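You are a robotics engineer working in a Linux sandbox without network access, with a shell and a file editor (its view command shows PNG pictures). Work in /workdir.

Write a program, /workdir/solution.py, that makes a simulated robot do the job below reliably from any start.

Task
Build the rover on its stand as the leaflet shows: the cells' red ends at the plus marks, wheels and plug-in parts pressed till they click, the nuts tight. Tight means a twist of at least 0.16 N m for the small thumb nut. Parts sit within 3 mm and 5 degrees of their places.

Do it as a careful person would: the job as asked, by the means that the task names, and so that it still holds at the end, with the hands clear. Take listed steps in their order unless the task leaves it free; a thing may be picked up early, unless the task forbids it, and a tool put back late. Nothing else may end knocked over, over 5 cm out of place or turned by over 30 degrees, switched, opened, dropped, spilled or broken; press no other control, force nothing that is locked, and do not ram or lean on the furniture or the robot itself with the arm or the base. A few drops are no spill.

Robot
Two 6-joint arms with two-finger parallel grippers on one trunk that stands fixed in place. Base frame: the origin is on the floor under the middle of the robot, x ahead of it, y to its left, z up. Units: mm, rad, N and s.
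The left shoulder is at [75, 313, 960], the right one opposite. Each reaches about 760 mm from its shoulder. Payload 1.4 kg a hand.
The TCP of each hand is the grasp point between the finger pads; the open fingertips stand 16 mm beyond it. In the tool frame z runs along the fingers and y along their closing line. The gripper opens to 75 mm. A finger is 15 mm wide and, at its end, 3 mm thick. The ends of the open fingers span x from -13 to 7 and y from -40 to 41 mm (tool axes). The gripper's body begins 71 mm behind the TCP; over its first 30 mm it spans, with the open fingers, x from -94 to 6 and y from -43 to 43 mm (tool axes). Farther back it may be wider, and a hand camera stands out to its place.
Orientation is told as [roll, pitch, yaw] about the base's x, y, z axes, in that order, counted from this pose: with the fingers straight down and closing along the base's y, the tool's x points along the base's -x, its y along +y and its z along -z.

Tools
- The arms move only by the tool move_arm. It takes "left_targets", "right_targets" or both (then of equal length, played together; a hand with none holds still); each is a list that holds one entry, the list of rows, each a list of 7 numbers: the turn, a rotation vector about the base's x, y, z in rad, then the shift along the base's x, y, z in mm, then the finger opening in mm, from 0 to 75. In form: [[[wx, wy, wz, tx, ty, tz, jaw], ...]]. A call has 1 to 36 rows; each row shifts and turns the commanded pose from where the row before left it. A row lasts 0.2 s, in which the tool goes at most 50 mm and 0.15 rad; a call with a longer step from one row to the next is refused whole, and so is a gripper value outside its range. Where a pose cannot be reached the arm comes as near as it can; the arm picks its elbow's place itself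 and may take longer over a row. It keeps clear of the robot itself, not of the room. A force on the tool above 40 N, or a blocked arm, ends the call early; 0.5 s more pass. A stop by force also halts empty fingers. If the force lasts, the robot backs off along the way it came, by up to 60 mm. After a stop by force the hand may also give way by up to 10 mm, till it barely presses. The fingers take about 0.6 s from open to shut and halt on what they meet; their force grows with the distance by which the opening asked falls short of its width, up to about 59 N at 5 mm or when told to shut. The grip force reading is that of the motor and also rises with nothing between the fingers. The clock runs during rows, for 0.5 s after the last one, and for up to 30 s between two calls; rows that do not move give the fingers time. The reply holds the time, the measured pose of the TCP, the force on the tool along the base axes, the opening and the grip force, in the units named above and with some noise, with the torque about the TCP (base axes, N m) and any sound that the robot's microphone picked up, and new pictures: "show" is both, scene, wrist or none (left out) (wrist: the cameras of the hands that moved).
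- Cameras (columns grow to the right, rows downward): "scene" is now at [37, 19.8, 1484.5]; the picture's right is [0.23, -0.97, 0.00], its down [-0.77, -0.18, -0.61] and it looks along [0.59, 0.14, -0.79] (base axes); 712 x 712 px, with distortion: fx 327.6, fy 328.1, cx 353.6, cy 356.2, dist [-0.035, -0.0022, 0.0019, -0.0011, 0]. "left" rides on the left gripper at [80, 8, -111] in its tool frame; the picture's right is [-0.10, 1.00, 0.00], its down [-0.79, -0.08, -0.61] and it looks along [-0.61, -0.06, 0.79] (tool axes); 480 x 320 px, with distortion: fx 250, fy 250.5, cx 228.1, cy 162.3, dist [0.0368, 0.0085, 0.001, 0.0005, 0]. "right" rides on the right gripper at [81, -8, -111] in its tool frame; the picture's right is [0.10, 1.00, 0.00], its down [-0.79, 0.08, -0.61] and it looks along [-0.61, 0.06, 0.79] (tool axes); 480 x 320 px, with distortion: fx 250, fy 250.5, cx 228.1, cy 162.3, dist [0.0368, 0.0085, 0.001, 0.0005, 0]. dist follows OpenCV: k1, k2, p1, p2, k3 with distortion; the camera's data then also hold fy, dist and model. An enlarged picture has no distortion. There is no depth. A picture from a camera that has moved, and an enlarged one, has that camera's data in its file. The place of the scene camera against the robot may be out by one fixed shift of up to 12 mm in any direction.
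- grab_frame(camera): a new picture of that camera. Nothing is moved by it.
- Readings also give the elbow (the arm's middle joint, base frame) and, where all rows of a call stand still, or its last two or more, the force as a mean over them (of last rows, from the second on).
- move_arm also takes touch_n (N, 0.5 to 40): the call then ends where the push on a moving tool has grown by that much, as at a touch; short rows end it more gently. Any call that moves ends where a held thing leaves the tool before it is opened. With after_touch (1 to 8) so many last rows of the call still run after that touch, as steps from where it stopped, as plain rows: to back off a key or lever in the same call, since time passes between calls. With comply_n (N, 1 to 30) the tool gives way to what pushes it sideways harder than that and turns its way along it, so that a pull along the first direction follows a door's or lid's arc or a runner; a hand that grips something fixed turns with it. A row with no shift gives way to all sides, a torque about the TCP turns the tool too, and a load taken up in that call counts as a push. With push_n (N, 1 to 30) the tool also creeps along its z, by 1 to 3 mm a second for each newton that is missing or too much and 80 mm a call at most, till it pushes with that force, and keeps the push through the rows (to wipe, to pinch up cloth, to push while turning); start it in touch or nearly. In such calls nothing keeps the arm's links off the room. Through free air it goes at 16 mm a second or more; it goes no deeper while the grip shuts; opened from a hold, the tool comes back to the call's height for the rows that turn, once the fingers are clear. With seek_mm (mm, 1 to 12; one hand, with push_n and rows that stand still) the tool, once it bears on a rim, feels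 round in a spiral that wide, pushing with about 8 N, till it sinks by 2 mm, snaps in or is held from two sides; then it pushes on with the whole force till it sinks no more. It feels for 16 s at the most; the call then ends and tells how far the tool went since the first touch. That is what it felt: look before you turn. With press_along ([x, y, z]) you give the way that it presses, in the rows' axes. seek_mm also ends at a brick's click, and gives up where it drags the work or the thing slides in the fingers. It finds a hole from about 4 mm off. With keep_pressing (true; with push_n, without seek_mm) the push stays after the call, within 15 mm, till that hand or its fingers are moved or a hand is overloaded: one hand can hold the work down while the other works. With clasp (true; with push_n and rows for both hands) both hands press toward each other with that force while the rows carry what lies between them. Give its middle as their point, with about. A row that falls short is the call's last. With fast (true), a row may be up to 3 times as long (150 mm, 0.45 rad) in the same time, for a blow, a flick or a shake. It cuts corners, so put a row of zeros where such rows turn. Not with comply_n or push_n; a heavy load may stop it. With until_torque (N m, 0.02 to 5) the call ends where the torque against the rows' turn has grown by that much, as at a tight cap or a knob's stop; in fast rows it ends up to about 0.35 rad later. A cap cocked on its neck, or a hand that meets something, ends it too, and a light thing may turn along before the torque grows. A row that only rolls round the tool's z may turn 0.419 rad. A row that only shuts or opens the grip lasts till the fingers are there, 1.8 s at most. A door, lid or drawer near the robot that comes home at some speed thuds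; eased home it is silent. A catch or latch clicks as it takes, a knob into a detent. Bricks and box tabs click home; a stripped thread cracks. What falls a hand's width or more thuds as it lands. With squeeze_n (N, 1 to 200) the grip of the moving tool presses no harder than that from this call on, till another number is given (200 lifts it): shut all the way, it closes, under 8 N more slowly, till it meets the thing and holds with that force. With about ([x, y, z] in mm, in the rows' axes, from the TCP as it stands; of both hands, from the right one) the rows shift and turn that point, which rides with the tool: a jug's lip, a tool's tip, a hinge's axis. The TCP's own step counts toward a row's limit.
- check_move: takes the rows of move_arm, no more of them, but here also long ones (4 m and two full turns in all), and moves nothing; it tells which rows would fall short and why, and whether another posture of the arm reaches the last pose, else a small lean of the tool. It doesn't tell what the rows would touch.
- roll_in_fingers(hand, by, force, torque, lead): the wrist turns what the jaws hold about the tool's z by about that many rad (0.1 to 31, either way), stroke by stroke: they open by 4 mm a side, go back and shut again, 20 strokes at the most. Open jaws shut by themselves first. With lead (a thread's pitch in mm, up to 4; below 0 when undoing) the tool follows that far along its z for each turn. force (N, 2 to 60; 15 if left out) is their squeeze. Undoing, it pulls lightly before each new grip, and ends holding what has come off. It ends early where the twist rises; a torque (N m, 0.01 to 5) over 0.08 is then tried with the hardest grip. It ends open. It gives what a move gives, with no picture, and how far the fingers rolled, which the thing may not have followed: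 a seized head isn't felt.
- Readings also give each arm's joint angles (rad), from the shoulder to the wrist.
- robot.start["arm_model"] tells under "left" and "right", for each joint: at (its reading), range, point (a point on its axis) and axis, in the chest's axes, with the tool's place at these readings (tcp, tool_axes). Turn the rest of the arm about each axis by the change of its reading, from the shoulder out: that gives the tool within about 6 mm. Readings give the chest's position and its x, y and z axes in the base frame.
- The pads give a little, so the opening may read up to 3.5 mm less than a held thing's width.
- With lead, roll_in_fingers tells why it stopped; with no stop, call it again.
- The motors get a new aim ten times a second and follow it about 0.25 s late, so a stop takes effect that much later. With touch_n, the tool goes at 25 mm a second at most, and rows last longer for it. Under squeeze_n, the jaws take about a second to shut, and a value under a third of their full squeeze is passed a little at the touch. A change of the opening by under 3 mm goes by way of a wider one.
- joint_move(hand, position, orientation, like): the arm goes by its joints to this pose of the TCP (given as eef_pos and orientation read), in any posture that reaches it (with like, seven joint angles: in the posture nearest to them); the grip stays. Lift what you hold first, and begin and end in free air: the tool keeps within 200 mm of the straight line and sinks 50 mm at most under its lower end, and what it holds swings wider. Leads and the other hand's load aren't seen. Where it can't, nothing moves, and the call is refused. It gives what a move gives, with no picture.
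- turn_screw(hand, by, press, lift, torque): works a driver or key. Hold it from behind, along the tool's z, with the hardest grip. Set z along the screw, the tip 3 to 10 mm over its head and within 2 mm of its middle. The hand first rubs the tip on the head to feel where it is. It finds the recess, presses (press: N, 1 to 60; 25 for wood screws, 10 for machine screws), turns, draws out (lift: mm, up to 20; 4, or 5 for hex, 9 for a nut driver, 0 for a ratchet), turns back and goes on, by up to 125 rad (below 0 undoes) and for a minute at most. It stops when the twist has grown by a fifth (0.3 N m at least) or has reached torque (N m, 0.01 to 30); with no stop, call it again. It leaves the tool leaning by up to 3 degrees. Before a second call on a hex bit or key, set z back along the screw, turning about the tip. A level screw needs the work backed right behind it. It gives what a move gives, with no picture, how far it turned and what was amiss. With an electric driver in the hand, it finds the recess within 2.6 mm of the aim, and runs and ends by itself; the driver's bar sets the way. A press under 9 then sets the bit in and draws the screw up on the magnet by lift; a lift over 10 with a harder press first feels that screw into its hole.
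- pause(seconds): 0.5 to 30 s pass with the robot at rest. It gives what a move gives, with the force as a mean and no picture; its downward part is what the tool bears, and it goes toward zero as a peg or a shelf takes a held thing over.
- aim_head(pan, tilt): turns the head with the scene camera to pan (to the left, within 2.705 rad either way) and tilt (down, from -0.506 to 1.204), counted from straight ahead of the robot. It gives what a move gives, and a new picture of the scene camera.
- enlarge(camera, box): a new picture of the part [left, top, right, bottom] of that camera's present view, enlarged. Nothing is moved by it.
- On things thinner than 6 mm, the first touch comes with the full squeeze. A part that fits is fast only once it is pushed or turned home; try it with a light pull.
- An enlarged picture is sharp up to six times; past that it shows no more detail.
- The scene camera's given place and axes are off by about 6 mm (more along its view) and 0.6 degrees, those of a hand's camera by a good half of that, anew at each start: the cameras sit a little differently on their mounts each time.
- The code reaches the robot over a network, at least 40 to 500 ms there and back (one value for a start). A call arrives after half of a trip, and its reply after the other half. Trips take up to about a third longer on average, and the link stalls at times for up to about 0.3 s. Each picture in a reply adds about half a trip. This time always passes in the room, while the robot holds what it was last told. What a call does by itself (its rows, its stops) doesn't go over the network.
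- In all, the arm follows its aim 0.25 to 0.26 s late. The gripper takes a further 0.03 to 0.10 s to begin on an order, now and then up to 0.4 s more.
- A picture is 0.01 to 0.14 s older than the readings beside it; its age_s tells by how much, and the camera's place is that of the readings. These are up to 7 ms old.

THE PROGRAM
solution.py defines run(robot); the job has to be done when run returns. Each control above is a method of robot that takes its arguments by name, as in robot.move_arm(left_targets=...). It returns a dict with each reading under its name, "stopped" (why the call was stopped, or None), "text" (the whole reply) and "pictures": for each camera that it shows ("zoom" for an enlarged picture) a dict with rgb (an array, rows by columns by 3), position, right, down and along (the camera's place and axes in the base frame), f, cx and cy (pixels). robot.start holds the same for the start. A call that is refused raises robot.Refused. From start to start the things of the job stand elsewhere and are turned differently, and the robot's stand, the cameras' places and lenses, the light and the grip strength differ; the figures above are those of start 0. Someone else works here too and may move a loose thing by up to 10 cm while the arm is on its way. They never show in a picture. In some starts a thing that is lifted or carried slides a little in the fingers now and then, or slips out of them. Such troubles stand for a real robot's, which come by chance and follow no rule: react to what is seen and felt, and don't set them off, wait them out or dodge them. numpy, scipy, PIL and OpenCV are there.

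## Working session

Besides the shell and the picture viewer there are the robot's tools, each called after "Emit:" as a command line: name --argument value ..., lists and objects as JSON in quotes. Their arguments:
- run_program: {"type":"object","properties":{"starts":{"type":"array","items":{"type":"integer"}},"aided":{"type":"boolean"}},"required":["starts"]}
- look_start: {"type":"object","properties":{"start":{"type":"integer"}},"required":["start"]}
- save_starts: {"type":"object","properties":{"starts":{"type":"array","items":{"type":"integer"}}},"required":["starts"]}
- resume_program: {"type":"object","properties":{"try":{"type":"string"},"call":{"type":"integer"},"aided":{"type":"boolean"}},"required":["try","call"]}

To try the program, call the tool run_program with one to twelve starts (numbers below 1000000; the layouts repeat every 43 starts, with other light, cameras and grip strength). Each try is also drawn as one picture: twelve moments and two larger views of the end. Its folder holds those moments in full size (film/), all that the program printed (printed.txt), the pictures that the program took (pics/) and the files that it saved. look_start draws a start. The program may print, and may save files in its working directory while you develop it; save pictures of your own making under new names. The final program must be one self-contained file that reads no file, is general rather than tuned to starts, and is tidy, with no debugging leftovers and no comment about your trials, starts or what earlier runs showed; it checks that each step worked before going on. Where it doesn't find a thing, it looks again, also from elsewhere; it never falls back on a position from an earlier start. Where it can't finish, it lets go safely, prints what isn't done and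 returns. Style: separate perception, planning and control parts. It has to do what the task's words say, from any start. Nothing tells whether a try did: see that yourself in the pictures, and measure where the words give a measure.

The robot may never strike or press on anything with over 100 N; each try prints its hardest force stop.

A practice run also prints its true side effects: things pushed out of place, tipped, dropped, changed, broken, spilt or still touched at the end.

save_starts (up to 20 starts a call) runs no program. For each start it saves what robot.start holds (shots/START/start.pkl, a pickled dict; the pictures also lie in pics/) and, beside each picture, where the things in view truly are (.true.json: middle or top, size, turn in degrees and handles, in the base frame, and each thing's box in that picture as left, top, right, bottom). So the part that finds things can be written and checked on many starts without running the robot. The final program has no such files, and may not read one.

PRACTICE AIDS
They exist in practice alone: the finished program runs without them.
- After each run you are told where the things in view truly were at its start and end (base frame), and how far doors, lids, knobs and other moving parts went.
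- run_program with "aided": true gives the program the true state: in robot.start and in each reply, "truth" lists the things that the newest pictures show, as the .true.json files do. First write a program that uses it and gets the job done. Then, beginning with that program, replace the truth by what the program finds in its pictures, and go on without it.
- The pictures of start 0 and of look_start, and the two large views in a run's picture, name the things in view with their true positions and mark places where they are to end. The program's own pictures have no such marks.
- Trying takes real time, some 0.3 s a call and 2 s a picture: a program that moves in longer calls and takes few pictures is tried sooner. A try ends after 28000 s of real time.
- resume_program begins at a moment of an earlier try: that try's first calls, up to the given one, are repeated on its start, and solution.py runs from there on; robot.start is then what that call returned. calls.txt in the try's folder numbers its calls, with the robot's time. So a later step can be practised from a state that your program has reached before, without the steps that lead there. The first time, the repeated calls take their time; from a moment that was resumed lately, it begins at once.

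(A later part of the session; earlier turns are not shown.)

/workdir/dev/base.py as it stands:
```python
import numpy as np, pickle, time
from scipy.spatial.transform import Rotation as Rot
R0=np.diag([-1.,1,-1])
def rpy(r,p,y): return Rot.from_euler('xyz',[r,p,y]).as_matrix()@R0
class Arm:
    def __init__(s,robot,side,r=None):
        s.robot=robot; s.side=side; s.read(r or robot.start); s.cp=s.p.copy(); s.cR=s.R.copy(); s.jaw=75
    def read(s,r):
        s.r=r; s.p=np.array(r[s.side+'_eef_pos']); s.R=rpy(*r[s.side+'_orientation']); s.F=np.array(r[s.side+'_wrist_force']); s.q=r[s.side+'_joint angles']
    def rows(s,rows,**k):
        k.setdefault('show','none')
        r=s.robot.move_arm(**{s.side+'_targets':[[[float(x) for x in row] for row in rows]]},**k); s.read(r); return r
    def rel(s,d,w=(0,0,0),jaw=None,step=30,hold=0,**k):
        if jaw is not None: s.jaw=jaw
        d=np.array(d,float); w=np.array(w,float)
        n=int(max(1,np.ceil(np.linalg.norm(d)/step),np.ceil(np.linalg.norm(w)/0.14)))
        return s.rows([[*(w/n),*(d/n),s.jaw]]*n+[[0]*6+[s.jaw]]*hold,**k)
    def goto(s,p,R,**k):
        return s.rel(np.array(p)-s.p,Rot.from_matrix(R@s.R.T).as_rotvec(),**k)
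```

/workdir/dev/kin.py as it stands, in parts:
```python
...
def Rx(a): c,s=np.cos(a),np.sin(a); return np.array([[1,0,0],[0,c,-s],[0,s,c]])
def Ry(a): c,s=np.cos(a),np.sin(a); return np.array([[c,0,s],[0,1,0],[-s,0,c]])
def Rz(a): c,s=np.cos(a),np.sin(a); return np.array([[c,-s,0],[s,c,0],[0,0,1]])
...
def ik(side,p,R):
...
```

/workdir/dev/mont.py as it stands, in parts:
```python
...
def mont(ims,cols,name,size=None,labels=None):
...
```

View /workdir/start0/pics/000_scene.png

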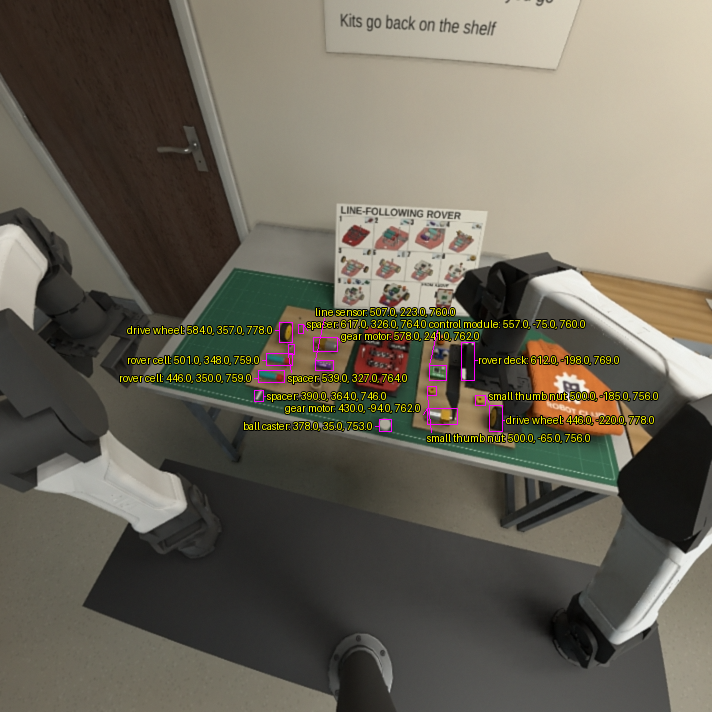

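```bash
cd /workdir; cat tmp/armerr2.py; cat tmp/finger.py; cat tmp/fval.json; ls shots/0 shots/0/pics; python3 -c "
import json
d=json.load(open('shots/0/pics/000_scene.true.json'))
for t in (d if isinstance(d,list) else d.get('things',d)): print(t)
"; ls runs/005_start3 runs/005_start3/pics | head -50; cat dev/mont.py dev/rect.py
```

```text
exec(open('tmp/armerr.py').read().split("for s,d in data")[0])
def feats(side,q,C,kind):
    P,A=joints(side,q); c=C[:3,3]; J=np.c_[A,np.cross(A,c-P)].T
    cols=[J*np.radians([.7,.7,.7,2,2,2.5])]
    R=C[:3,:3]; cols+=[np.r_[R,0*R]*.005,np.r_[0*R,R]*2.5,np.r_[0*R,np.eye(3)]*3]
    if 'tilt' in kind: cols+=[np.c_[np.eye(3),np.cross(np.eye(3),c-P[0])].T*.01]
    if 'sag' in kind:
        m=np.array([0,.8,.6,.4,.4,1.0]); G=np.vstack([(P[:-1]+P[1:])/2,(P[-1]+c)/2])
        tau=np.array([sum(m[k]*np.cross(G[k]-P[j],[0,0,-9.81e-3])@A[j] for k in range(j,6)) for j in range(6)])
        cols+=[J*tau*np.radians([.2,.2,.2,1,1,1])]
    if 'gain' in kind: cols+=[J*(q-[0,.5,1.5,1,1.57,0])*.01]
    if 'sin' in kind: cols+=[J*np.sin(q)*.01,J*np.cos(q)*.01]
    if 'len' in kind:
        for j in (1,2,3):
            u=unit(P[j+1]-P[j]); cols+=[np.c_[u,np.cross(u,c-P[j])].T[:,:1]*.01 if False else np.r_[u,np.cross(u,c-P[j])][:,None]*.007,np.r_[0,0,0,u][:,None]*1.5]
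    return np.hstack(cols)
for kind in ('','tilt','sag','gain','sin','len','tilt sag','tilt sin','tilt len','tilt sag sin len'):
  E=[];X=[]
  for s,d in data.items():
    for side in ('left','right'):
      cs=[c for c in d['cams'] if c['arm'] and c['arm'][0]==side]
      F=np.array([feats(side,np.delete(c['arm'][1],2),c['rep'],kind) for c in cs]); y=np.array([difference(c['T'],c['rep']) for c in cs])
      w=1/np.array([.003]*3+[.6]*3)
      for i in range(len(cs)):
          k=np.arange(len(cs))!=i; A=(F[k]*w[:,None]).reshape(-1,F.shape[2]); x=np.linalg.solve(A.T@A+np.eye(A.shape[1]),A.T@(y[k]*w).ravel())
          E.append((y[i]-F[i]@x)*[57.3,57.3,57.3,1,1,1])
      if kind=='tilt': print('   ',s,side,'tilt',np.degrees(x[15:18]*.01),'dq',x[:6]*[.7,.7,.7,2,2,2.5],'mount',x[9:12]*2.5,'base',x[12:15]*3)
  print(kind,np.sqrt((np.array(E)**2).mean(0)),np.median(np.abs(E),0)*1.48)
import sys,pickle,json; sys.path[:0]=['dev','src']
from bundle import *; from overlay import *; from mont import mont
VAL={};USED={}
def P(n,d): USED[n]=d; return VAL.get(n,d)
DARK=(52,52,54)
def finger():
    secs=[]
    for k,(z,x0,x1,y0,y1) in enumerate([(16,-5,5,0.2,2.2),(14,-7.5,6.3,0,2.8),(-12,-32.5,6.3,.8,7.5),(-42,-62,6.3,2.8,20),(-54,-86,6.3,3.3,25),(-68,-88,6.3,3.5,25)]):
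        z=P(f'z{k}',z); x0=P(f'xa{k}',x0); x1=P(f'xb{k}',x1); y0=P(f'ya{k}',y0); y1=P(f'yb{k}',y1)
        secs.append([(x,y,z) for x in (x0,x1) for y in (y0,y1)])
    return [Solid(secs[k]+secs[k+1],DARK) for k in range(5)]
def groups():
    F=finger()
    return {'f1':F,'f2':[Solid(s.points*[1,-1,1],DARK) for s in F],'body':[box(-94,6,-43,43,-100,-68,None,plain=True)],'table':[box(-3000,3000,-3000,3000,0,1,(125,120,100),plain=True,shiny=True)]}

if __name__=='__main__':
    G={k:Shape(v) for k,v in groups().items()}
    data={}; ims=[]
    for s in (3,16):
        log=pickle.load(open(f'runs/006_start{s}/log.pkl','rb'))
        for side in ('left','right'):
            ll=[l for l in log if l[0] in('own','ownz') and l[3][0]==side]
            cam=inverse(pose(ll[0][3][2],ll[0][3][3]))@View(ll[0][1]).reported
            obj={'body':np.eye(4),'table':cam@pose((0,0,1000))}; only=[]
            for i,l in enumerate(ll):
                obj[f'f1#{i//2}']=pose((0,[75,40,12,0][i//2]/2,0)); obj[f'f2#{i//2}']=pose((0,-[75,40,12,0][i//2]/2,0)); only.append(['body','table',f'f1#{i//2}',f'f2#{i//2}'])
            B=[Body(G[k.split('#')[0]],obj[k],weight=0 if k in('table','body') else 1) for k in only[0]]
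            f=Fit([View(ll[0][1])],cam,spread(.35,3),B).refine((20,12,6,3))
            data[s,side]=dict(obj=obj,free={k:spread(0,0) for k in obj},cams=[dict(pics=[l[1] for l in ll],only=only,T=f.camera,T0=cam,spread=spread(.2,2))])
    for s in range(20):
        d=pickle.load(open(f'shots/{s}/start.pkl','rb')); import base
        for side in ('left','right'):
            p=d['pictures'][side]; cam=inverse(pose(d[side+'_eef_pos'],base.rpy(*d[side+'_orientation'])))@View(p).reported
            obj={'f1':pose((0,37.5,0)),'f2':pose((0,-37.5,0)),'body':np.eye(4),'table':cam@pose((0,0,1000))}
            B=[Body(G[k],t,weight=0 if k in('table','body') else 1) for k,t in obj.items()]
            f=Fit([View(p)],cam,spread(.35,3),B).refine((20,12,6,3))
            if f.eye.support>.5: data[s,side,0]=dict(obj=obj,free={k:spread(0,0) for k in obj},cams=[dict(pics=[p],only=[list(obj)],T=f.camera,T0=cam,spread=spread(.2,2))])
    r=bundle(data,groups,fixed=('z0','xb1','z5','xa0','xa2','xa4','xa5','xb2','xb4'),reaches=(6,5,4,3,3,2,2,2),prior=1,VAL=VAL,USED=USED)
    print('; '.join(f'{n} {v:.2f}'+('?' if e>.3 else '') for n,(v,e) in r.items()))
    E=[]
    for k,d in data.items():
        c=d['cams'][0]; e=difference(c['T'],c['T0'])*[57,57,57,1,1,1]; E.append(e)
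        if k[0] in (1,3,14,16): print(k,e,c['T0'][:3,3])
    print(len(E),np.mean(E,0),np.std(E,0))
{"xa0": -5.1776106765409065, "xb0": 4.538104285757297, "ya0": 0.43210695612445177, "yb0": 2.402132614772088, "xa1": -8.046313276980205, "ya1": -0.13001164028905157, "yb1": 2.477324853537331, "z2": -11.48537392034922, "xa2": -29.709411627164414, "xb2": 5.470013124317872, "ya2": 0.7600314292803637, "yb2": 7.089305642975575, "z3": -40.336809328333864, "xa3": -56.924614764417505, "xb3": 4.927452707732372, "ya3": 2.7584254657377327, "yb3": 19.591310147999426, "z4": -56.371589962969885, "xa4": -88.79806311960832, "xb4": 5.488629972014636, "ya4": 3.3647773661219724, "yb4": 25.55554259664495, "xa5": -84.79928381509424, "xb5": 4.693043016969224, "ya5": 4.4946180471140424, "yb5": 25.650998602536024}shots/0:
pics
start.pkl

shots/0/pics:
000_left.json
000_left.png
000_left.true.json
000_right.json
000_right.png
000_right.true.json
000_scene.json
000_scene.png
000_scene.true.json
{'name': 'gear motor', 'centre': [578.0, 241.0, 762.0], 'size': [25.0, 25.0, 69.0], 'yaw': -92.0, 'tilt': 90, 'foot_top_z': [750.0, 775.0], 'box': [313, 337, 337, 351]}
{'name': 'gear motor', 'centre': [430.0, -94.0, 762.0], 'size': [25.0, 25.0, 69.0], 'yaw': -89.0, 'tilt': 90, 'foot_top_z': [750.0, 775.0], 'box': [427, 408, 457, 424]}
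{'name': 'spacer', 'centre': [539.0, 327.0, 764.0], 'size': [12.0, 12.0, 28.0], 'yaw': 66.0, 'tilt': 0, 'foot_top_z': [750.0, 778.0], 'box': [288, 344, 294, 354]}
{'name': 'spacer', 'centre': [617.0, 326.0, 764.0], 'size': [12.0, 12.0, 28.0], 'yaw': -12.0, 'tilt': 0, 'foot_top_z': [750.0, 778.0], 'box': [298, 324, 303, 333]}
{'name': 'spacer', 'centre': [390.0, 364.0, 746.0], 'size': [12.0, 12.0, 28.0], 'yaw': -93.0, 'tilt': 90, 'foot_top_z': [738.0, 755.0], 'box': [254, 390, 263, 401]}
{'name': 'rover deck', 'centre': [612.0, -198.0, 769.0], 'size': [124.0, 128.0, 15.0], 'yaw': -90.0, 'tilt': 0, 'foot_top_z': [762.0, 777.0], 'box': [461, 342, 474, 380]}
{'name': 'rover cell', 'centre': [446.0, 350.0, 759.0], 'size': [65.0, 18.0, 18.0], 'yaw': -91.0, 'tilt': 9, 'foot_top_z': [749.0, 769.0], 'box': [258, 370, 284, 382]}
{'name': 'rover cell', 'centre': [501.0, 348.0, 759.0], 'size': [65.0, 18.0, 18.0], 'yaw': -91.0, 'tilt': 9, 'foot_top_z': [749.0, 769.0], 'box': [266, 353, 292, 365]}
{'name': 'ball caster', 'centre': [378.0, 35.0, 753.0], 'size': [27.0, 27.0, 26.0], 'yaw': 147.0, 'tilt': 0, 'foot_top_z': [740.0, 766.0], 'box': [379, 419, 391, 431]}
{'name': 'line sensor', 'centre': [507.0, 223.0, 760.0], 'size': [46.0, 14.0, 20.0], 'yaw': -91.0, 'tilt': 0, 'foot_top_z': [750.0, 770.0], 'box': [315, 360, 333, 370]}
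{'name': 'drive wheel', 'centre': [584.0, 357.0, 778.0], 'size': [56.0, 56.0, 18.0], 'yaw': 179.0, 'tilt': 90, 'foot_top_z': [749.0, 807.0], 'box': [279, 322, 292, 342]}
{'name': 'drive wheel', 'centre': [446.0, -220.0, 778.0], 'size': [56.0, 56.0, 18.0], 'yaw': -180.0, 'tilt': 90, 'foot_top_z': [749.0, 807.0], 'box': [489, 405, 502, 431]}
{'name': 'small thumb nut', 'centre': [500.0, -65.0, 756.0], 'size': [23.0, 23.0, 13.0], 'yaw': -90.0, 'tilt': 0, 'foot_top_z': [750.0, 763.0], 'box': [427, 386, 436, 395]}
{'name': 'small thumb nut', 'centre': [500.0, -125.0, 756.0], 'size': [23.0, 23.0, 13.0], 'yaw': -90.0, 'tilt': 0, 'foot_top_z': [750.0, 763.0]}
{'name': 'small thumb nut', 'centre': [500.0, -185.0, 756.0], 'size': [23.0, 23.0, 13.0], 'yaw': -90.0, 'tilt': 0, 'foot_top_z': [750.0, 763.0], 'box': [475, 395, 485, 405]}
{'name': 'control module', 'centre': [557.0, -75.0, 760.0], 'size': [44.0, 34.0, 19.0], 'yaw': -90.0, 'tilt': 0, 'foot_top_z': [750.0, 769.0], 'box': [429, 365, 446, 380]}
runs/005_start3:
calls.txt
film
film.png
log.pkl
pics
printed.txt
solution.py

runs/005_start3/pics:
000_left.json
000_left.png
000_right.json
000_right.png
000_scene.json
000_scene.png
003_scene.json
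003_scene.png
006_left.json
006_left.png
007_zoom.json
007_zoom.png
011_left.json
011_left.png
012_zoom.json
012_zoom.png
015_left.json
015_left.png
016_zoom.json
016_zoom.png
020_left.json
020_left.png
021_zoom.json
021_zoom.png
025_left.json
025_left.png
026_zoom.json
026_zoom.png
029_left.json
029_left.png
030_zoom.json
030_zoom.png
034_left.json
034_left.png
035_zoom.json
035_zoom.png
038_left.json
038_left.png
039_zoom.json
039_zoom.png
import numpy as np, cv2
def mont(ims,cols,name,size=None,labels=None):
    if size: ims=[cv2.resize(m,size,interpolation=cv2.INTER_CUBIC if size[0]>m.shape[1] else cv2.INTER_AREA) for m in ims]
    h=max(m.shape[0] for m in ims); w=max(m.shape[1] for m in ims); rows=-(-len(ims)//cols)
    W=np.zeros((rows*h,cols*w,3),np.uint8)
    for i,m in enumerate(ims):
        m=np.ascontiguousarray(m).copy(); t=str(i if labels is None else labels[i])
        cv2.putText(m,t,(3,14),0,.5,(0,0,0),3); cv2.putText(m,t,(3,14),0,.5,(255,255,0),1)
        W[i//cols*h:i//cols*h+m.shape[0],i%cols*w:i%cols*w+m.shape[1]]=m
    cv2.imwrite(name,W[...,::-1])
import numpy as np, cv2
def proj(p,X):
    d=np.asarray(X,float)-p['position']; z=d@p['along']
    return np.stack([p['cx']+p['f']*(d@p['right'])/z,p['cy']+p['f']*(d@p['down'])/z],-1)
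def rect(p,c,z,hx,hy,s,yaw=0,grid=10):
    """top view: up = +x, left = +y"""
    v,u=np.mgrid[0:int(2*hx*s),0:int(2*hy*s)]
    x=hx-v/s; y=hy-u/s; co,si=np.cos(yaw),np.sin(yaw)
    X=np.stack([c[0]+co*x-si*y,c[1]+si*x+co*y,np.full(x.shape,z)],-1)
    m=proj(p,X).astype(np.float32); im=cv2.remap(p['rgb'],m[...,0],m[...,1],cv2.INTER_CUBIC)
    o=im.copy()
    for k in range(-300,301,grid):
        cv2.line(o,(0,int((hx-k)*s)),(im.shape[1],int((hx-k)*s)),(255,255,255),1); cv2.line(o,(int((hy-k)*s),0),(int((hy-k)*s),im.shape[0]),(255,255,255),1)
    im=cv2.addWeighted(im,.8,o,.2,0)
    for k in range(-300,301,2*grid):
        cv2.putText(im,str(k),(0,int((hx-k)*s)+4),0,.4,(255,255,0)); cv2.putText(im,str(k),(int((hy-k)*s)-10,12),0,.4,(255,255,0))
    return im
```

```bash
cd /workdir; cat runs/005_start3/solution.py | head -70; python3 - <<'E'
import sys,pickle; sys.path[:0]=['dev','src']
from mont import mont
log=pickle.load(open('runs/005_start3/log.pkl','rb'))
print([l[0] for l in log])
ims=[l[1]['rgb'] for l in log if 'dist' not in l[1]]
print(len(ims))
mont(ims[:12],3,'tmp/a.png',(480,320))
E
```

```text
import sys,os,time; sys.path.insert(0,'/workdir/dev')
from base import *
from kin import *
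from rect import proj
T={3:[(415,165,762),(254,-188,762),(472,277,764),(281,270,759),(232,122,753),(345,145,760),(419,280,778),(272,-313,778),(325,-217,756),(381,-167,760),(439,-166,767),(485,-165,762),(440,-270,769)],
   4:[(279,222,755),(267,-430,751)],6:[(492,121,752)],7:[(400,-400,755)]}
def run(robot):
    s=int(os.getcwd().split('start')[-1])
    L=Arm(robot,'left'); R=Arm(robot,'right'); log=[]
    park={'left':[230,480,1020],'right':[230,-480,1020]}
    for A in (L,R): A.goto(park[A.side],rpy(0,0,0),step=45)
    r=robot.aim_head(pan=0,tilt=1.0); p=r['pictures']['scene']; log.append(('scene',p,r.get('truth'),None))
    if s==7:
        im=p['rgb'].astype(float); m=(im[...,2]>1.5*im[...,0])&(im[...,2]>1.3*im[...,1])&(im[...,2]>60); v,u=np.nonzero(m); u,v=np.median(u),np.median(v)
        ray=p['along']+(u-p['cx'])/p['f']*p['right']+(v-p['cy'])/p['f']*p['down']; T[7]=[p['position']+ray*(755-p['position'][2])/ray[2]]
    def zoom(cam,p,X,half,tag,A=None):
        u,v=proj(p,X); z=(X-p['position'])@p['along']; h=half*p['f']/z; hw=h*(1 if cam=='scene' else 1.5)
        H,W=p['rgb'].shape[:2]
        u=np.clip(u,hw,W-hw); v=np.clip(v,h,H-h)
        r=robot.enlarge(camera=cam,box=[int(u-hw),int(v-h),int(u+hw),int(v+h)])
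        log.append((tag,r['pictures']['zoom'],X,None if A is None else (A.side,A.q,A.p,A.R)))
    for A,sg in ((L,1),(R,-1)):
        for yaw,tilt in [(0,.55),(1.57,.55),(-1.57,.55),(0.7,-.3)]:
          for tgt in T[s]:
            tgt=np.array(tgt,float)
            if tgt[1]*sg<0: continue
            for extra in np.arange(0,.8,.05):
                rad=np.arctan2(tgt[1]-sg*300,tgt[0]-60)
                Rt=Rz(rad)@Ry(-extra)@Rz(-rad)@Rz(yaw)@Ry(-tilt)@R0
                P=tgt-Rt@[-65,0,70]
                P[2]=max(P[2],860)
                if margin(A.side,P,Rt)>0.06: break
            else: continue
            A.goto(P,Rt,step=45); A.rel([0,0,0])
            r=robot.grab_frame(camera=A.side); q=r['pictures'][A.side]
            log.append(('wide',q,tgt,(A.side,A.q,A.p,A.R)))
            zoom(A.side,q,tgt,45,'hand',A)
        A.rel([0,0,40]); A.goto(park[A.side],rpy(0,0,0),step=45)
    pickle.dump(log,open('log.pkl','wb'))
['scene', 'wide', 'hand', 'wide', 'hand', 'wide', 'hand', 'wide', 'hand', 'wide', 'hand', 'wide', 'hand', 'wide', 'hand', 'wide', 'hand', 'wide', 'hand', 'wide', 'hand', 'wide', 'hand', 'wide', 'hand', 'wide', 'hand', 'wide', 'hand', 'wide', 'hand', 'wide', 'hand', 'wide', 'hand', 'wide', 'hand', 'wide', 'hand', 'wide', 'hand', 'wide', 'hand', 'wide', 'hand', 'wide', 'hand', 'wide', 'hand', 'wide', 'hand', 'wide', 'hand', 'wide', 'hand', 'wide', 'hand', 'wide', 'hand', 'wide', 'hand', 'wide', 'hand', 'wide', 'hand', 'wide', 'hand', 'wide', 'hand', 'wide', 'hand', 'wide', 'hand', 'wide', 'hand']
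37
```

View /workdir/tmp/a.png

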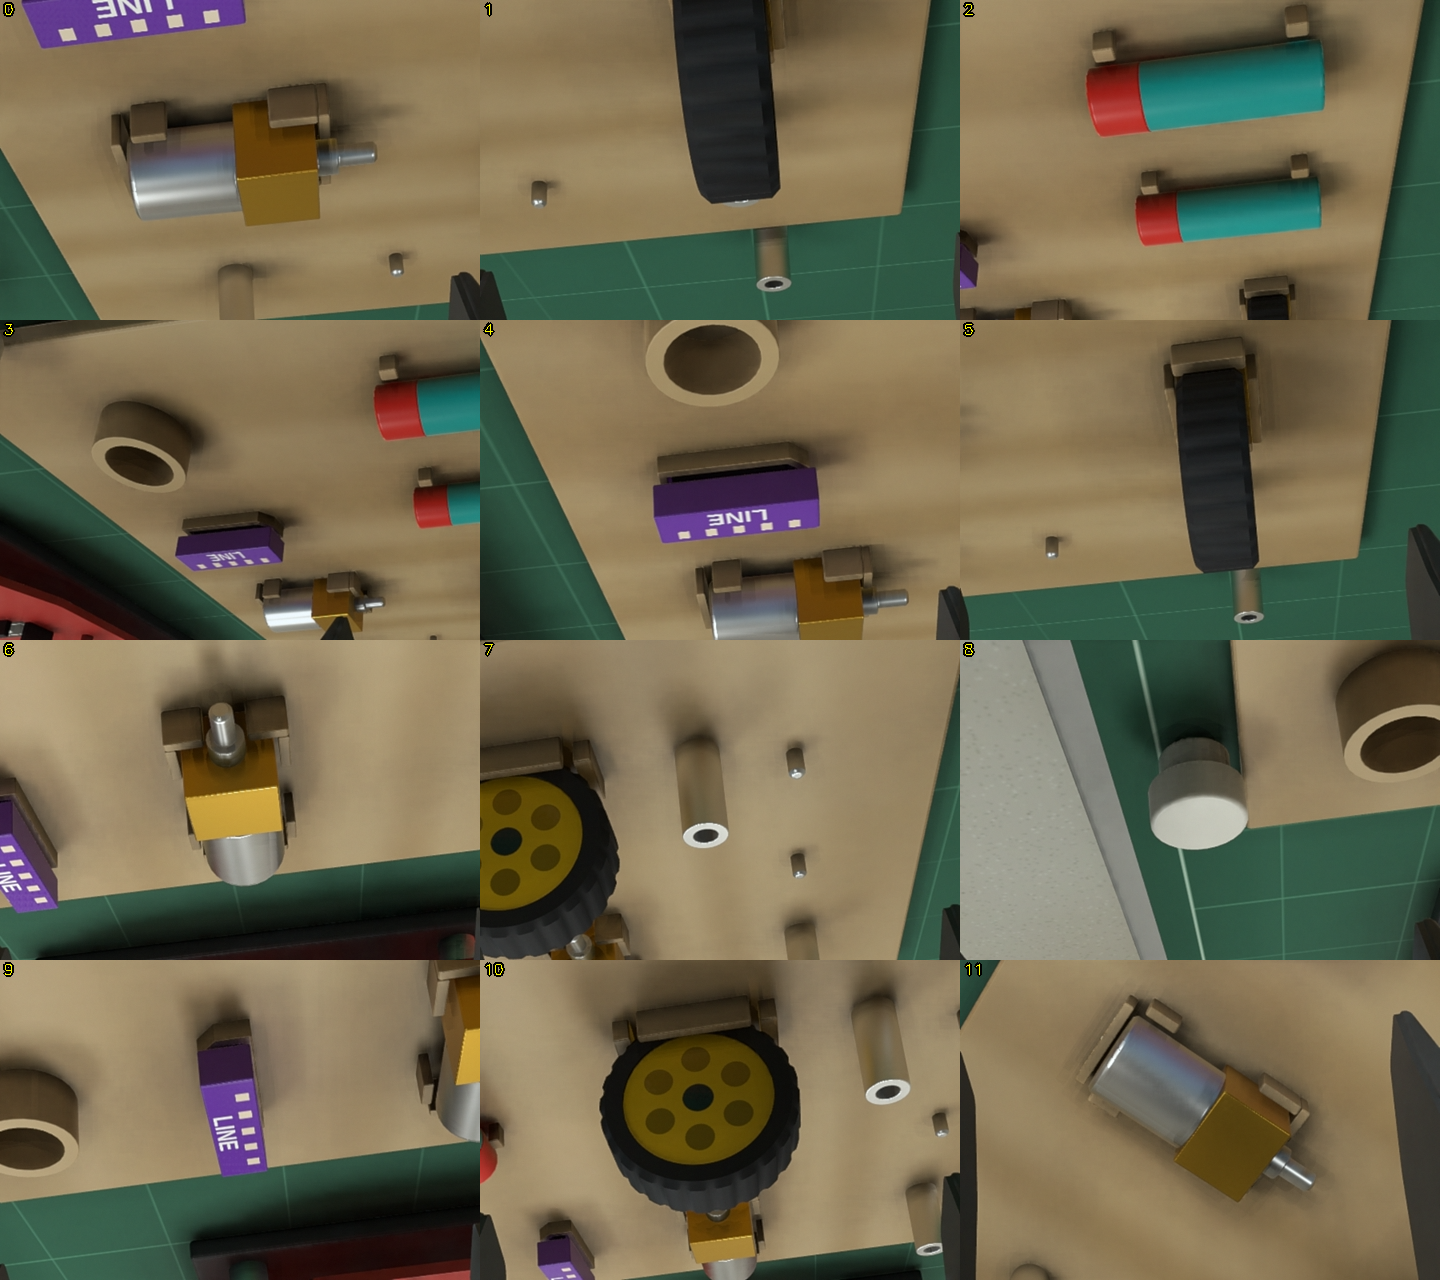

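```bash
cd /workdir; python3 - <<'E'
import sys,pickle; sys.path[:0]=['dev','src']
from mont import mont
log=pickle.load(open('runs/005_start3/log.pkl','rb'))
ims=[l[1]['rgb'] for l in log if 'dist' not in l[1] and l[3][0]=='right']
log=pickle.load(open('runs/004_start3/log.pkl','rb'))
print([(l[0],'dist' in l[1]) for l in log][:12])
ims2=[l[1]['rgb'] for l in log if 'dist' not in l[1] and l[1]['rgb'].shape[0]==320]
print(len(ims),len(ims2))
mont(ims[:9]+ims2[:6],3,'tmp/a.png',(480,320))
E
```

```text
[('scene', True), ('chassis', False), ('lboard', False), ('rboard', False), ('wide', True), ('hand', False), ('wide', True), ('hand', False), ('wide', True), ('hand', False), ('wide', True), ('hand', False)]
20 16
```

View /workdir/tmp/a.png

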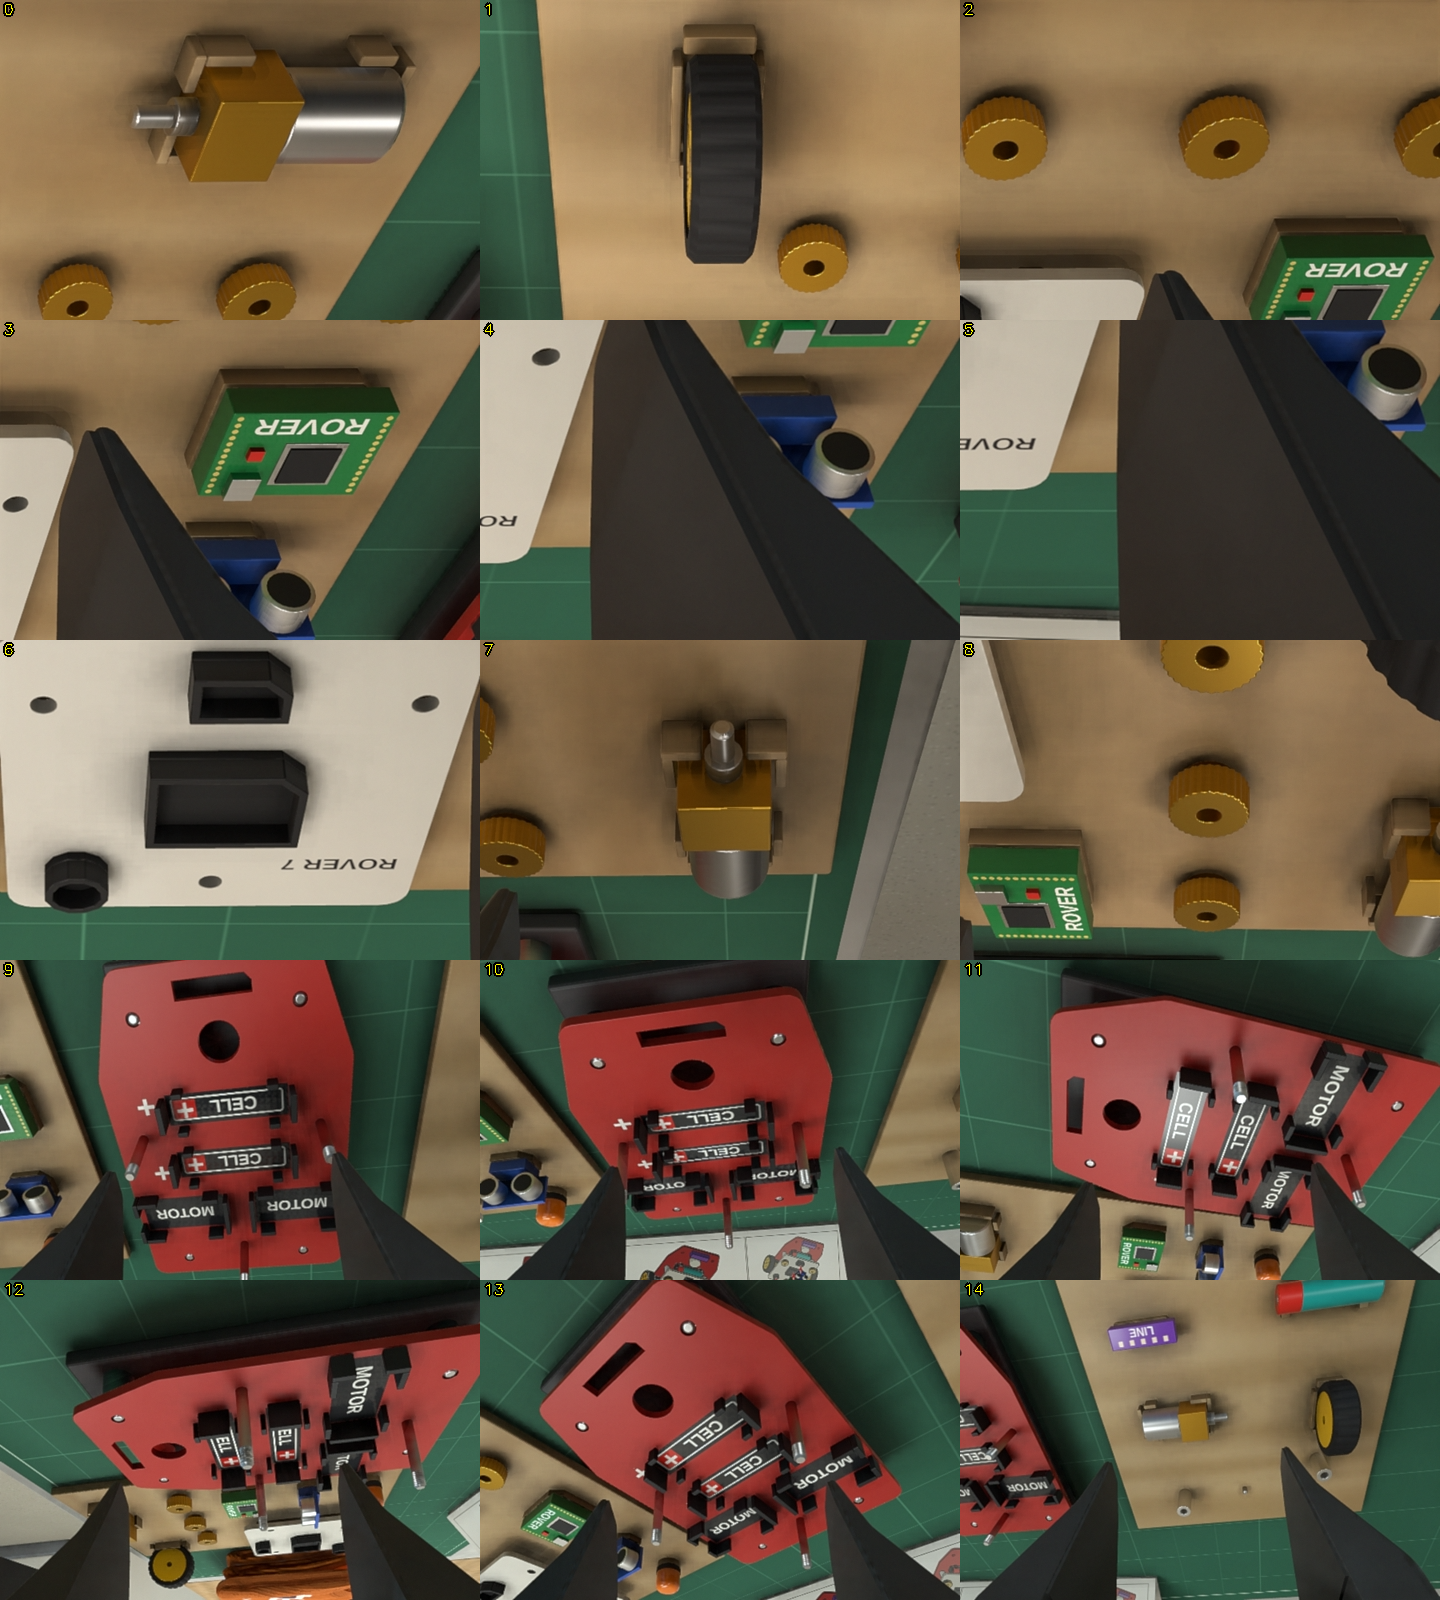

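```bash
cd /workdir; cat > solution.py <<'E'
import sys,os,time; sys.path.insert(0,'/workdir/dev')
from base import *
from kin import *
def run(robot):
    s=int(os.getcwd().split('start')[-1]); rng=np.random.default_rng(s)
    log=[]
    for side,sg in (('right',-1),('left',1)):
        A=Arm(robot,side)
        def do(rows,**k):
            r=A.rows(rows,**k); log.append((side,np.array(rows),k,{a:b for a,b in r.items() if a!='pictures'}))
        def rel(d,w=(0,0,0),n=None,hold=0,**k):
            d=np.array(d,float); w=np.array(w,float)
            n=n or int(max(1,np.ceil(np.linalg.norm(d)/40),np.ceil(np.linalg.norm(w)/0.14)))
            do([[*(w/n),*(d/n),75]]*n+[[0]*6+[75]]*hold,**k)
        rel([0,0,0])
        for P,Rt in (([430,sg*120,900],Rz(-sg*1.57)@Rx(0)@R0),([520,sg*60,900],Rz(-sg*.5)@Ry(-.6)@R0)):
            rel(np.array(P)-A.p,Rot.from_matrix(Rt@A.R.T).as_rotvec())
            rel([0,0,0],hold=3)
            for i in range(22):
                a=rng.choice([.7,1.5,3,8]); rel(rng.normal(size=3)*a*.6,rng.normal(size=3)*a*.002*rng.integers(2),n=rng.choice([1,3]),hold=rng.choice([0,2]))
        rel([-200,sg*300,100])
        if s==4: break
    pickle.dump(log,open('log.pkl','wb'))
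E
python3 - <<'E'
import json,numpy as np
for s in range(20):
    T={}
    for c in ('scene','left','right'):
        d=json.load(open(f'/workdir/shots/{s}/pics/000_{c}.true.json'))
        for t in (d if isinstance(d,list) else d.get('things',d)): T[(t['name'],tuple(t['centre']))]=t
    f=lambda n:[(int(t['centre'][0]),int(t['centre'][1]))+((f"t{t['tilt']}",) if t['tilt'] not in(0,) and n in('spacer','ball caster','line sensor') else ()) for k,t in T.items() if k[0]==n]
    print(s,'mot',f('gear motor'),'deck',f('rover deck'),'sp',f('spacer'),'cas',f('ball caster'),'ln',f('line sensor'),set(k[0] for k in T)-{'gear motor','rover deck','spacer','ball caster','line sensor','rover cell','drive wheel','small thumb nut','control module'})
E
```

```text
0 mot [(578, 241), (430, -94)] deck [(612, -198)] sp [(539, 327), (617, 326), (390, 364, 't90')] cas [(378, 35)] ln [(507, 223)] set()
1 mot [(378, 194), (222, -132)] deck [(404, -236)] sp [(504, 308), (335, 310), (383, 269)] cas [(209, 134)] ln [] {'distance sensor'}
2 mot [(452, 103), (336, -235)] deck [(523, -329)] sp [(526, 188), (559, 189), (618, 197)] cas [(606, -19)] ln [(381, 85)] set()
3 mot [(415, 165), (254, -188)] deck [(438, -289)] sp [(555, 282), (472, 277), (500, 150)] cas [(232, 122)] ln [(345, 145)] set()
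4 mot [(465, 115), (303, -235)] deck [(481, -345)] sp [(529, 193), (611, 219), (565, 216)] cas [(610, -42)] ln [(279, 222, 't19')] set()
5 mot [(399, 101), (312, -241)] deck [(499, -335)] sp [(480, 195), (425, 181), (599, 199)] cas [(519, 47)] ln [(328, 86)] set()
6 mot [(515, 215), (373, -127)] deck [(552, -235)] sp [(616, 298), (660, 313, 't90'), (600, 200)] cas [(492, 121, 't71')] ln [(445, 195)] set()
7 mot [(515, 165), (380, -194)] deck [(562, -298)] sp [(613, 241), (619, 280), (600, 150)] cas [(637, 203)] ln [(445, 145)] set()
8 mot [(515, 64), (378, -286)] deck [(562, -385)] sp [(559, 139), (503, 146), (329, 160)] cas [(363, -59)] ln [(445, 45)] set()
9 mot [(515, 164), (349, -191)] deck [(530, -296)] sp [(676, 279), (527, 242), (639, 275)] cas [(596, 108)] ln [(445, 145)] set()
10 mot [(515, 165), (419, -185)] deck [(598, -293)] sp [(326, 340), (576, 249)] cas [(663, 159, 't71')] ln [(445, 145)] {'distance sensor'}
11 mot [(396, 254), (282, -81)] deck [(466, -181)] sp [(543, 353, 't90'), (482, 298), (407, 332)] cas [(279, 67)] ln [(325, 236)] set()
12 mot [(510, 211), (383, -136)] deck [(569, -232)] sp [(646, 330), (660, 296), (698, 301)] cas [(375, 249)] ln [(440, 191)] set()
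13 mot [(525, 101), (384, -243)] deck [(572, -335)] sp [(612, 206), (511, 184), (693, 195)] cas [(312, 195)] ln [(455, 83)] set()
14 mot [(415, 115), (304, -231)] deck [(484, -338)] sp [(560, 206), (484, 222), (500, 100)] cas [(305, 144)] ln [(345, 95)] set()
15 mot [(453, 38), (357, -292)] deck [(545, -384)] sp [(510, 148), (538, 83), (653, 150)] cas [(627, -51)] ln [(383, 19)] set()
16 mot [(415, 214), (267, -123)] deck [(441, -239)] sp [(466, 312), (567, 332), (500, 200)] cas [(219, 178)] ln [(345, 195)] set()
17 mot [(415, 65), (274, -280)] deck [(450, -392)] sp [(598, 146), (568, 179), (507, 177)] cas [(306, 74)] ln [(230, 157, 't20')] set()
18 mot [(515, 165), (412, -190)] deck [(594, -294)] sp [(652, 242), (588, 262), (317, 296)] cas [(405, 93)] ln [(445, 145)] set()
19 mot [(512, 147), (393, -179)] deck [(577, -279)] sp [(566, 229), (350, 239), (511, 230)] cas [(332, 10)] ln [(442, 130)] set()
```

Emit:
run_program --starts '[3,4]'

```text
start 3: the program ran to its end; ended at 147 s after 100 calls; force stops 0; side effects: none; picture: runs/007_start3/film.png
truly, at the start (base frame, mm): gear motor middle [415.0, 165.0, 762.0], turned -91.0 degrees; gear motor middle [254.0, -188.0, 762.0], turned -88.0 degrees; spacer middle [555.0, 282.0, 754.0], turned -91.0 degrees; spacer middle [472.0, 277.0, 764.0], turned -118.0 degrees; spacer middle [500.0, 150.0, 764.0], turned -90.0 degrees; rover deck middle [438.0, -289.0, 769.0], turned -89.0 degrees; rover cell middle [281.0, 270.0, 759.0], turned -90.0 degrees; rover cell middle [336.0, 270.0, 759.0], turned -90.0 degrees; ball caster middle [232.0, 122.0, 753.0], turned 17.0 degrees; line sensor middle [345.0, 145.0, 760.0], turned -90.0 degrees; drive wheel middle [419.0, 280.0, 778.0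], turned -180.0 degrees; drive wheel middle [272.0, -313.0, 778.0], turned -179.0 degrees; small thumb nut middle [324.0, -157.0, 756.0], turned -89.0 degrees; small thumb nut middle [325.0, -217.0, 756.0], turned -89.0 degrees; small thumb nut middle [326.0, -277.0, 756.0], turned -89.0 degrees; control module middle [381.0, -167.0, 760.0], turned -89.0 degrees
truly, at the end (base frame, mm): gear motor middle [415.0, 165.0, 762.0], turned -91.0 degrees; gear motor middle [254.0, -188.0, 762.0], turned -88.0 degrees; spacer middle [555.0, 282.0, 754.0], turned -91.0 degrees; spacer middle [472.0, 277.0, 764.0], turned -118.0 degrees; spacer middle [500.0, 150.0, 764.0], turned -90.0 degrees; rover deck middle [438.0, -289.0, 769.0], turned -89.0 degrees; rover cell middle [281.0, 270.0, 759.0], turned -90.0 degrees; rover cell middle [336.0, 270.0, 759.0], turned -90.0 degrees; ball caster middle [232.0, 122.0, 753.0], turned 17.0 degrees; line sensor middle [345.0, 145.0, 760.0], turned -90.0 degrees; drive wheel middle [419.0, 280.0, 778.0], turned -180.0 degrees; drive wheel middle [272.0, -313.0, 778.0], turned -179.0 degrees; small thumb nut middle [324.0, -157.0, 756.0], turned -89.0 degrees; small thumb nut middle [325.0, -217.0, 756.0], turned -89.0 degrees; small thumb nut middle [326.0, -277.0, 756.0], turned -89.0 degrees; control module middle [381.0, -167.0, 760.0], turned -89.0 degrees

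start 4: the program ran to its end; ended at 71 s after 50 calls; force stops 0; side effects: none; picture: runs/007_start4/film.png
truly, at the start (base frame, mm): gear motor middle [465.0, 115.0, 762.0], turned -91.0 degrees; gear motor middle [303.0, -235.0, 762.0], turned -90.0 degrees; spacer middle [529.0, 193.0, 764.0], turned -163.0 degrees; spacer middle [611.0, 219.0, 754.0], turned 125.0 degrees; spacer middle [565.0, 216.0, 764.0], turned -173.0 degrees; rover deck middle [481.0, -345.0, 769.0], turned -92.0 degrees; rover cell middle [331.0, 220.0, 759.0], turned -90.0 degrees; rover cell middle [386.0, 220.0, 759.0], turned -90.0 degrees; ball caster middle [610.0, -42.0, 753.0], turned 102.0 degrees; line sensor middle [279.0, 222.0, 755.0], turned 174.0 degrees; drive wheel middle [469.0, 230.0, 778.0], turned -180.0 degrees; drive wheel middle [315.0, -361.0, 778.0], turned 178.0 degrees; small thumb nut middle [374.0, -208.0, 756.0], turned -92.0 degrees; small thumb nut middle [372.0, -268.0, 756.0], turned -92.0 degrees; small thumb nut middle [370.0, -328.0, 756.0], turned -92.0 degrees; control module middle [267.0, -430.0, 751.0], turned -155.0 degrees
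truly, at the end (base frame, mm): gear motor middle [465.0, 115.0, 762.0], turned -91.0 degrees; gear motor middle [303.0, -235.0, 762.0], turned -90.0 degrees; spacer middle [529.0, 193.0, 764.0], turned -163.0 degrees; spacer middle [611.0, 219.0, 754.0], turned 125.0 degrees; spacer middle [565.0, 216.0, 764.0], turned -173.0 degrees; rover deck middle [481.0, -345.0, 769.0], turned -92.0 degrees; rover cell middle [331.0, 220.0, 759.0], turned -90.0 degrees; rover cell middle [386.0, 220.0, 759.0], turned -90.0 degrees; ball caster middle [610.0, -42.0, 753.0], turned 102.0 degrees; line sensor middle [279.0, 222.0, 755.0], turned 174.0 degrees; drive wheel middle [469.0, 230.0, 778.0], turned -180.0 degrees; drive wheel middle [315.0, -361.0, 778.0], turned 178.0 degrees; small thumb nut middle [374.0, -208.0, 756.0], turned -92.0 degrees; small thumb nut middle [372.0, -268.0, 756.0], turned -92.0 degrees; small thumb nut middle [370.0, -328.0, 756.0], turned -92.0 degrees; control module middle [267.0, -430.0, 751.0], turned -155.0 degrees
```

```bash
cd /workdir; cat > tmp/dyn.py <<'E'
import sys,pickle; sys.path[:0]=['dev','src']
from kin import *; from base import rpy
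np.set_printoptions(precision=2,suppress=True,linewidth=200)
import matplotlib; matplotlib.use('Agg'); import matplotlib.pyplot as plt
fig,ax=plt.subplots(6,3,figsize=(16,12))
for c,(s,side) in enumerate(((3,'right'),(3,'left'),(4,'right'))):
    log=[l for l in pickle.load(open(f'runs/007_start{s}/log.pkl','rb')) if l[0]==side]
    st=pickle.load(open(f'shots/{s}/start.pkl','rb'))
    p=np.array(st[side+'_eef_pos']); R=rpy(*st[side+'_orientation'])
    print(log[0][3]['text'][:900] if c==0 else '')
    Q=[];C=[];F=[]
    for _,rows,k,r in log:
        for row in rows: R=Rot.from_rotvec(row[:3]).as_matrix()@R; p=p+row[3:6]
        qc=ik(side,p,R); q=ik(side,np.array(r[side+'_eef_pos']),rpy(*r[side+'_orientation']))
        Q.append(q);C.append(qc);F.append(r[side+'_wrist_force'])
        if len(Q)<5 or len(Q) in (26,27): print(p-r[side+'_eef_pos'],(qc-q)*1000,F[-1])
    Q=np.array(Q);C=np.array(C)
    for j in range(6):
        ax[j,c].plot((C[1:25,j]-C[1,j])*1000,'.-');ax[j,c].plot((Q[1:25,j]-C[1,j])*1000,'.-')
        ax[j,c].plot(range(25,49),(C[25:49,j]-C[25,j])*1000,'.-',c='C0');ax[j,c].plot(range(25,49),(Q[25:49,j]-C[25,j])*1000,'.-',c='C1');ax[j,c].grid()
plt.tight_layout(); plt.savefig('tmp/a.png',dpi=90)
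E
python3 tmp/dyn.py
```

```text
Traceback (most recent call last):
  File "/workdir/tmp/dyn.py", line 4, in <module>
    import matplotlib; matplotlib.use('Agg'); import matplotlib.pyplot as plt
    ^^^^^^^^^^^^^^^^^
ModuleNotFoundError: No module named 'matplotlib'
```

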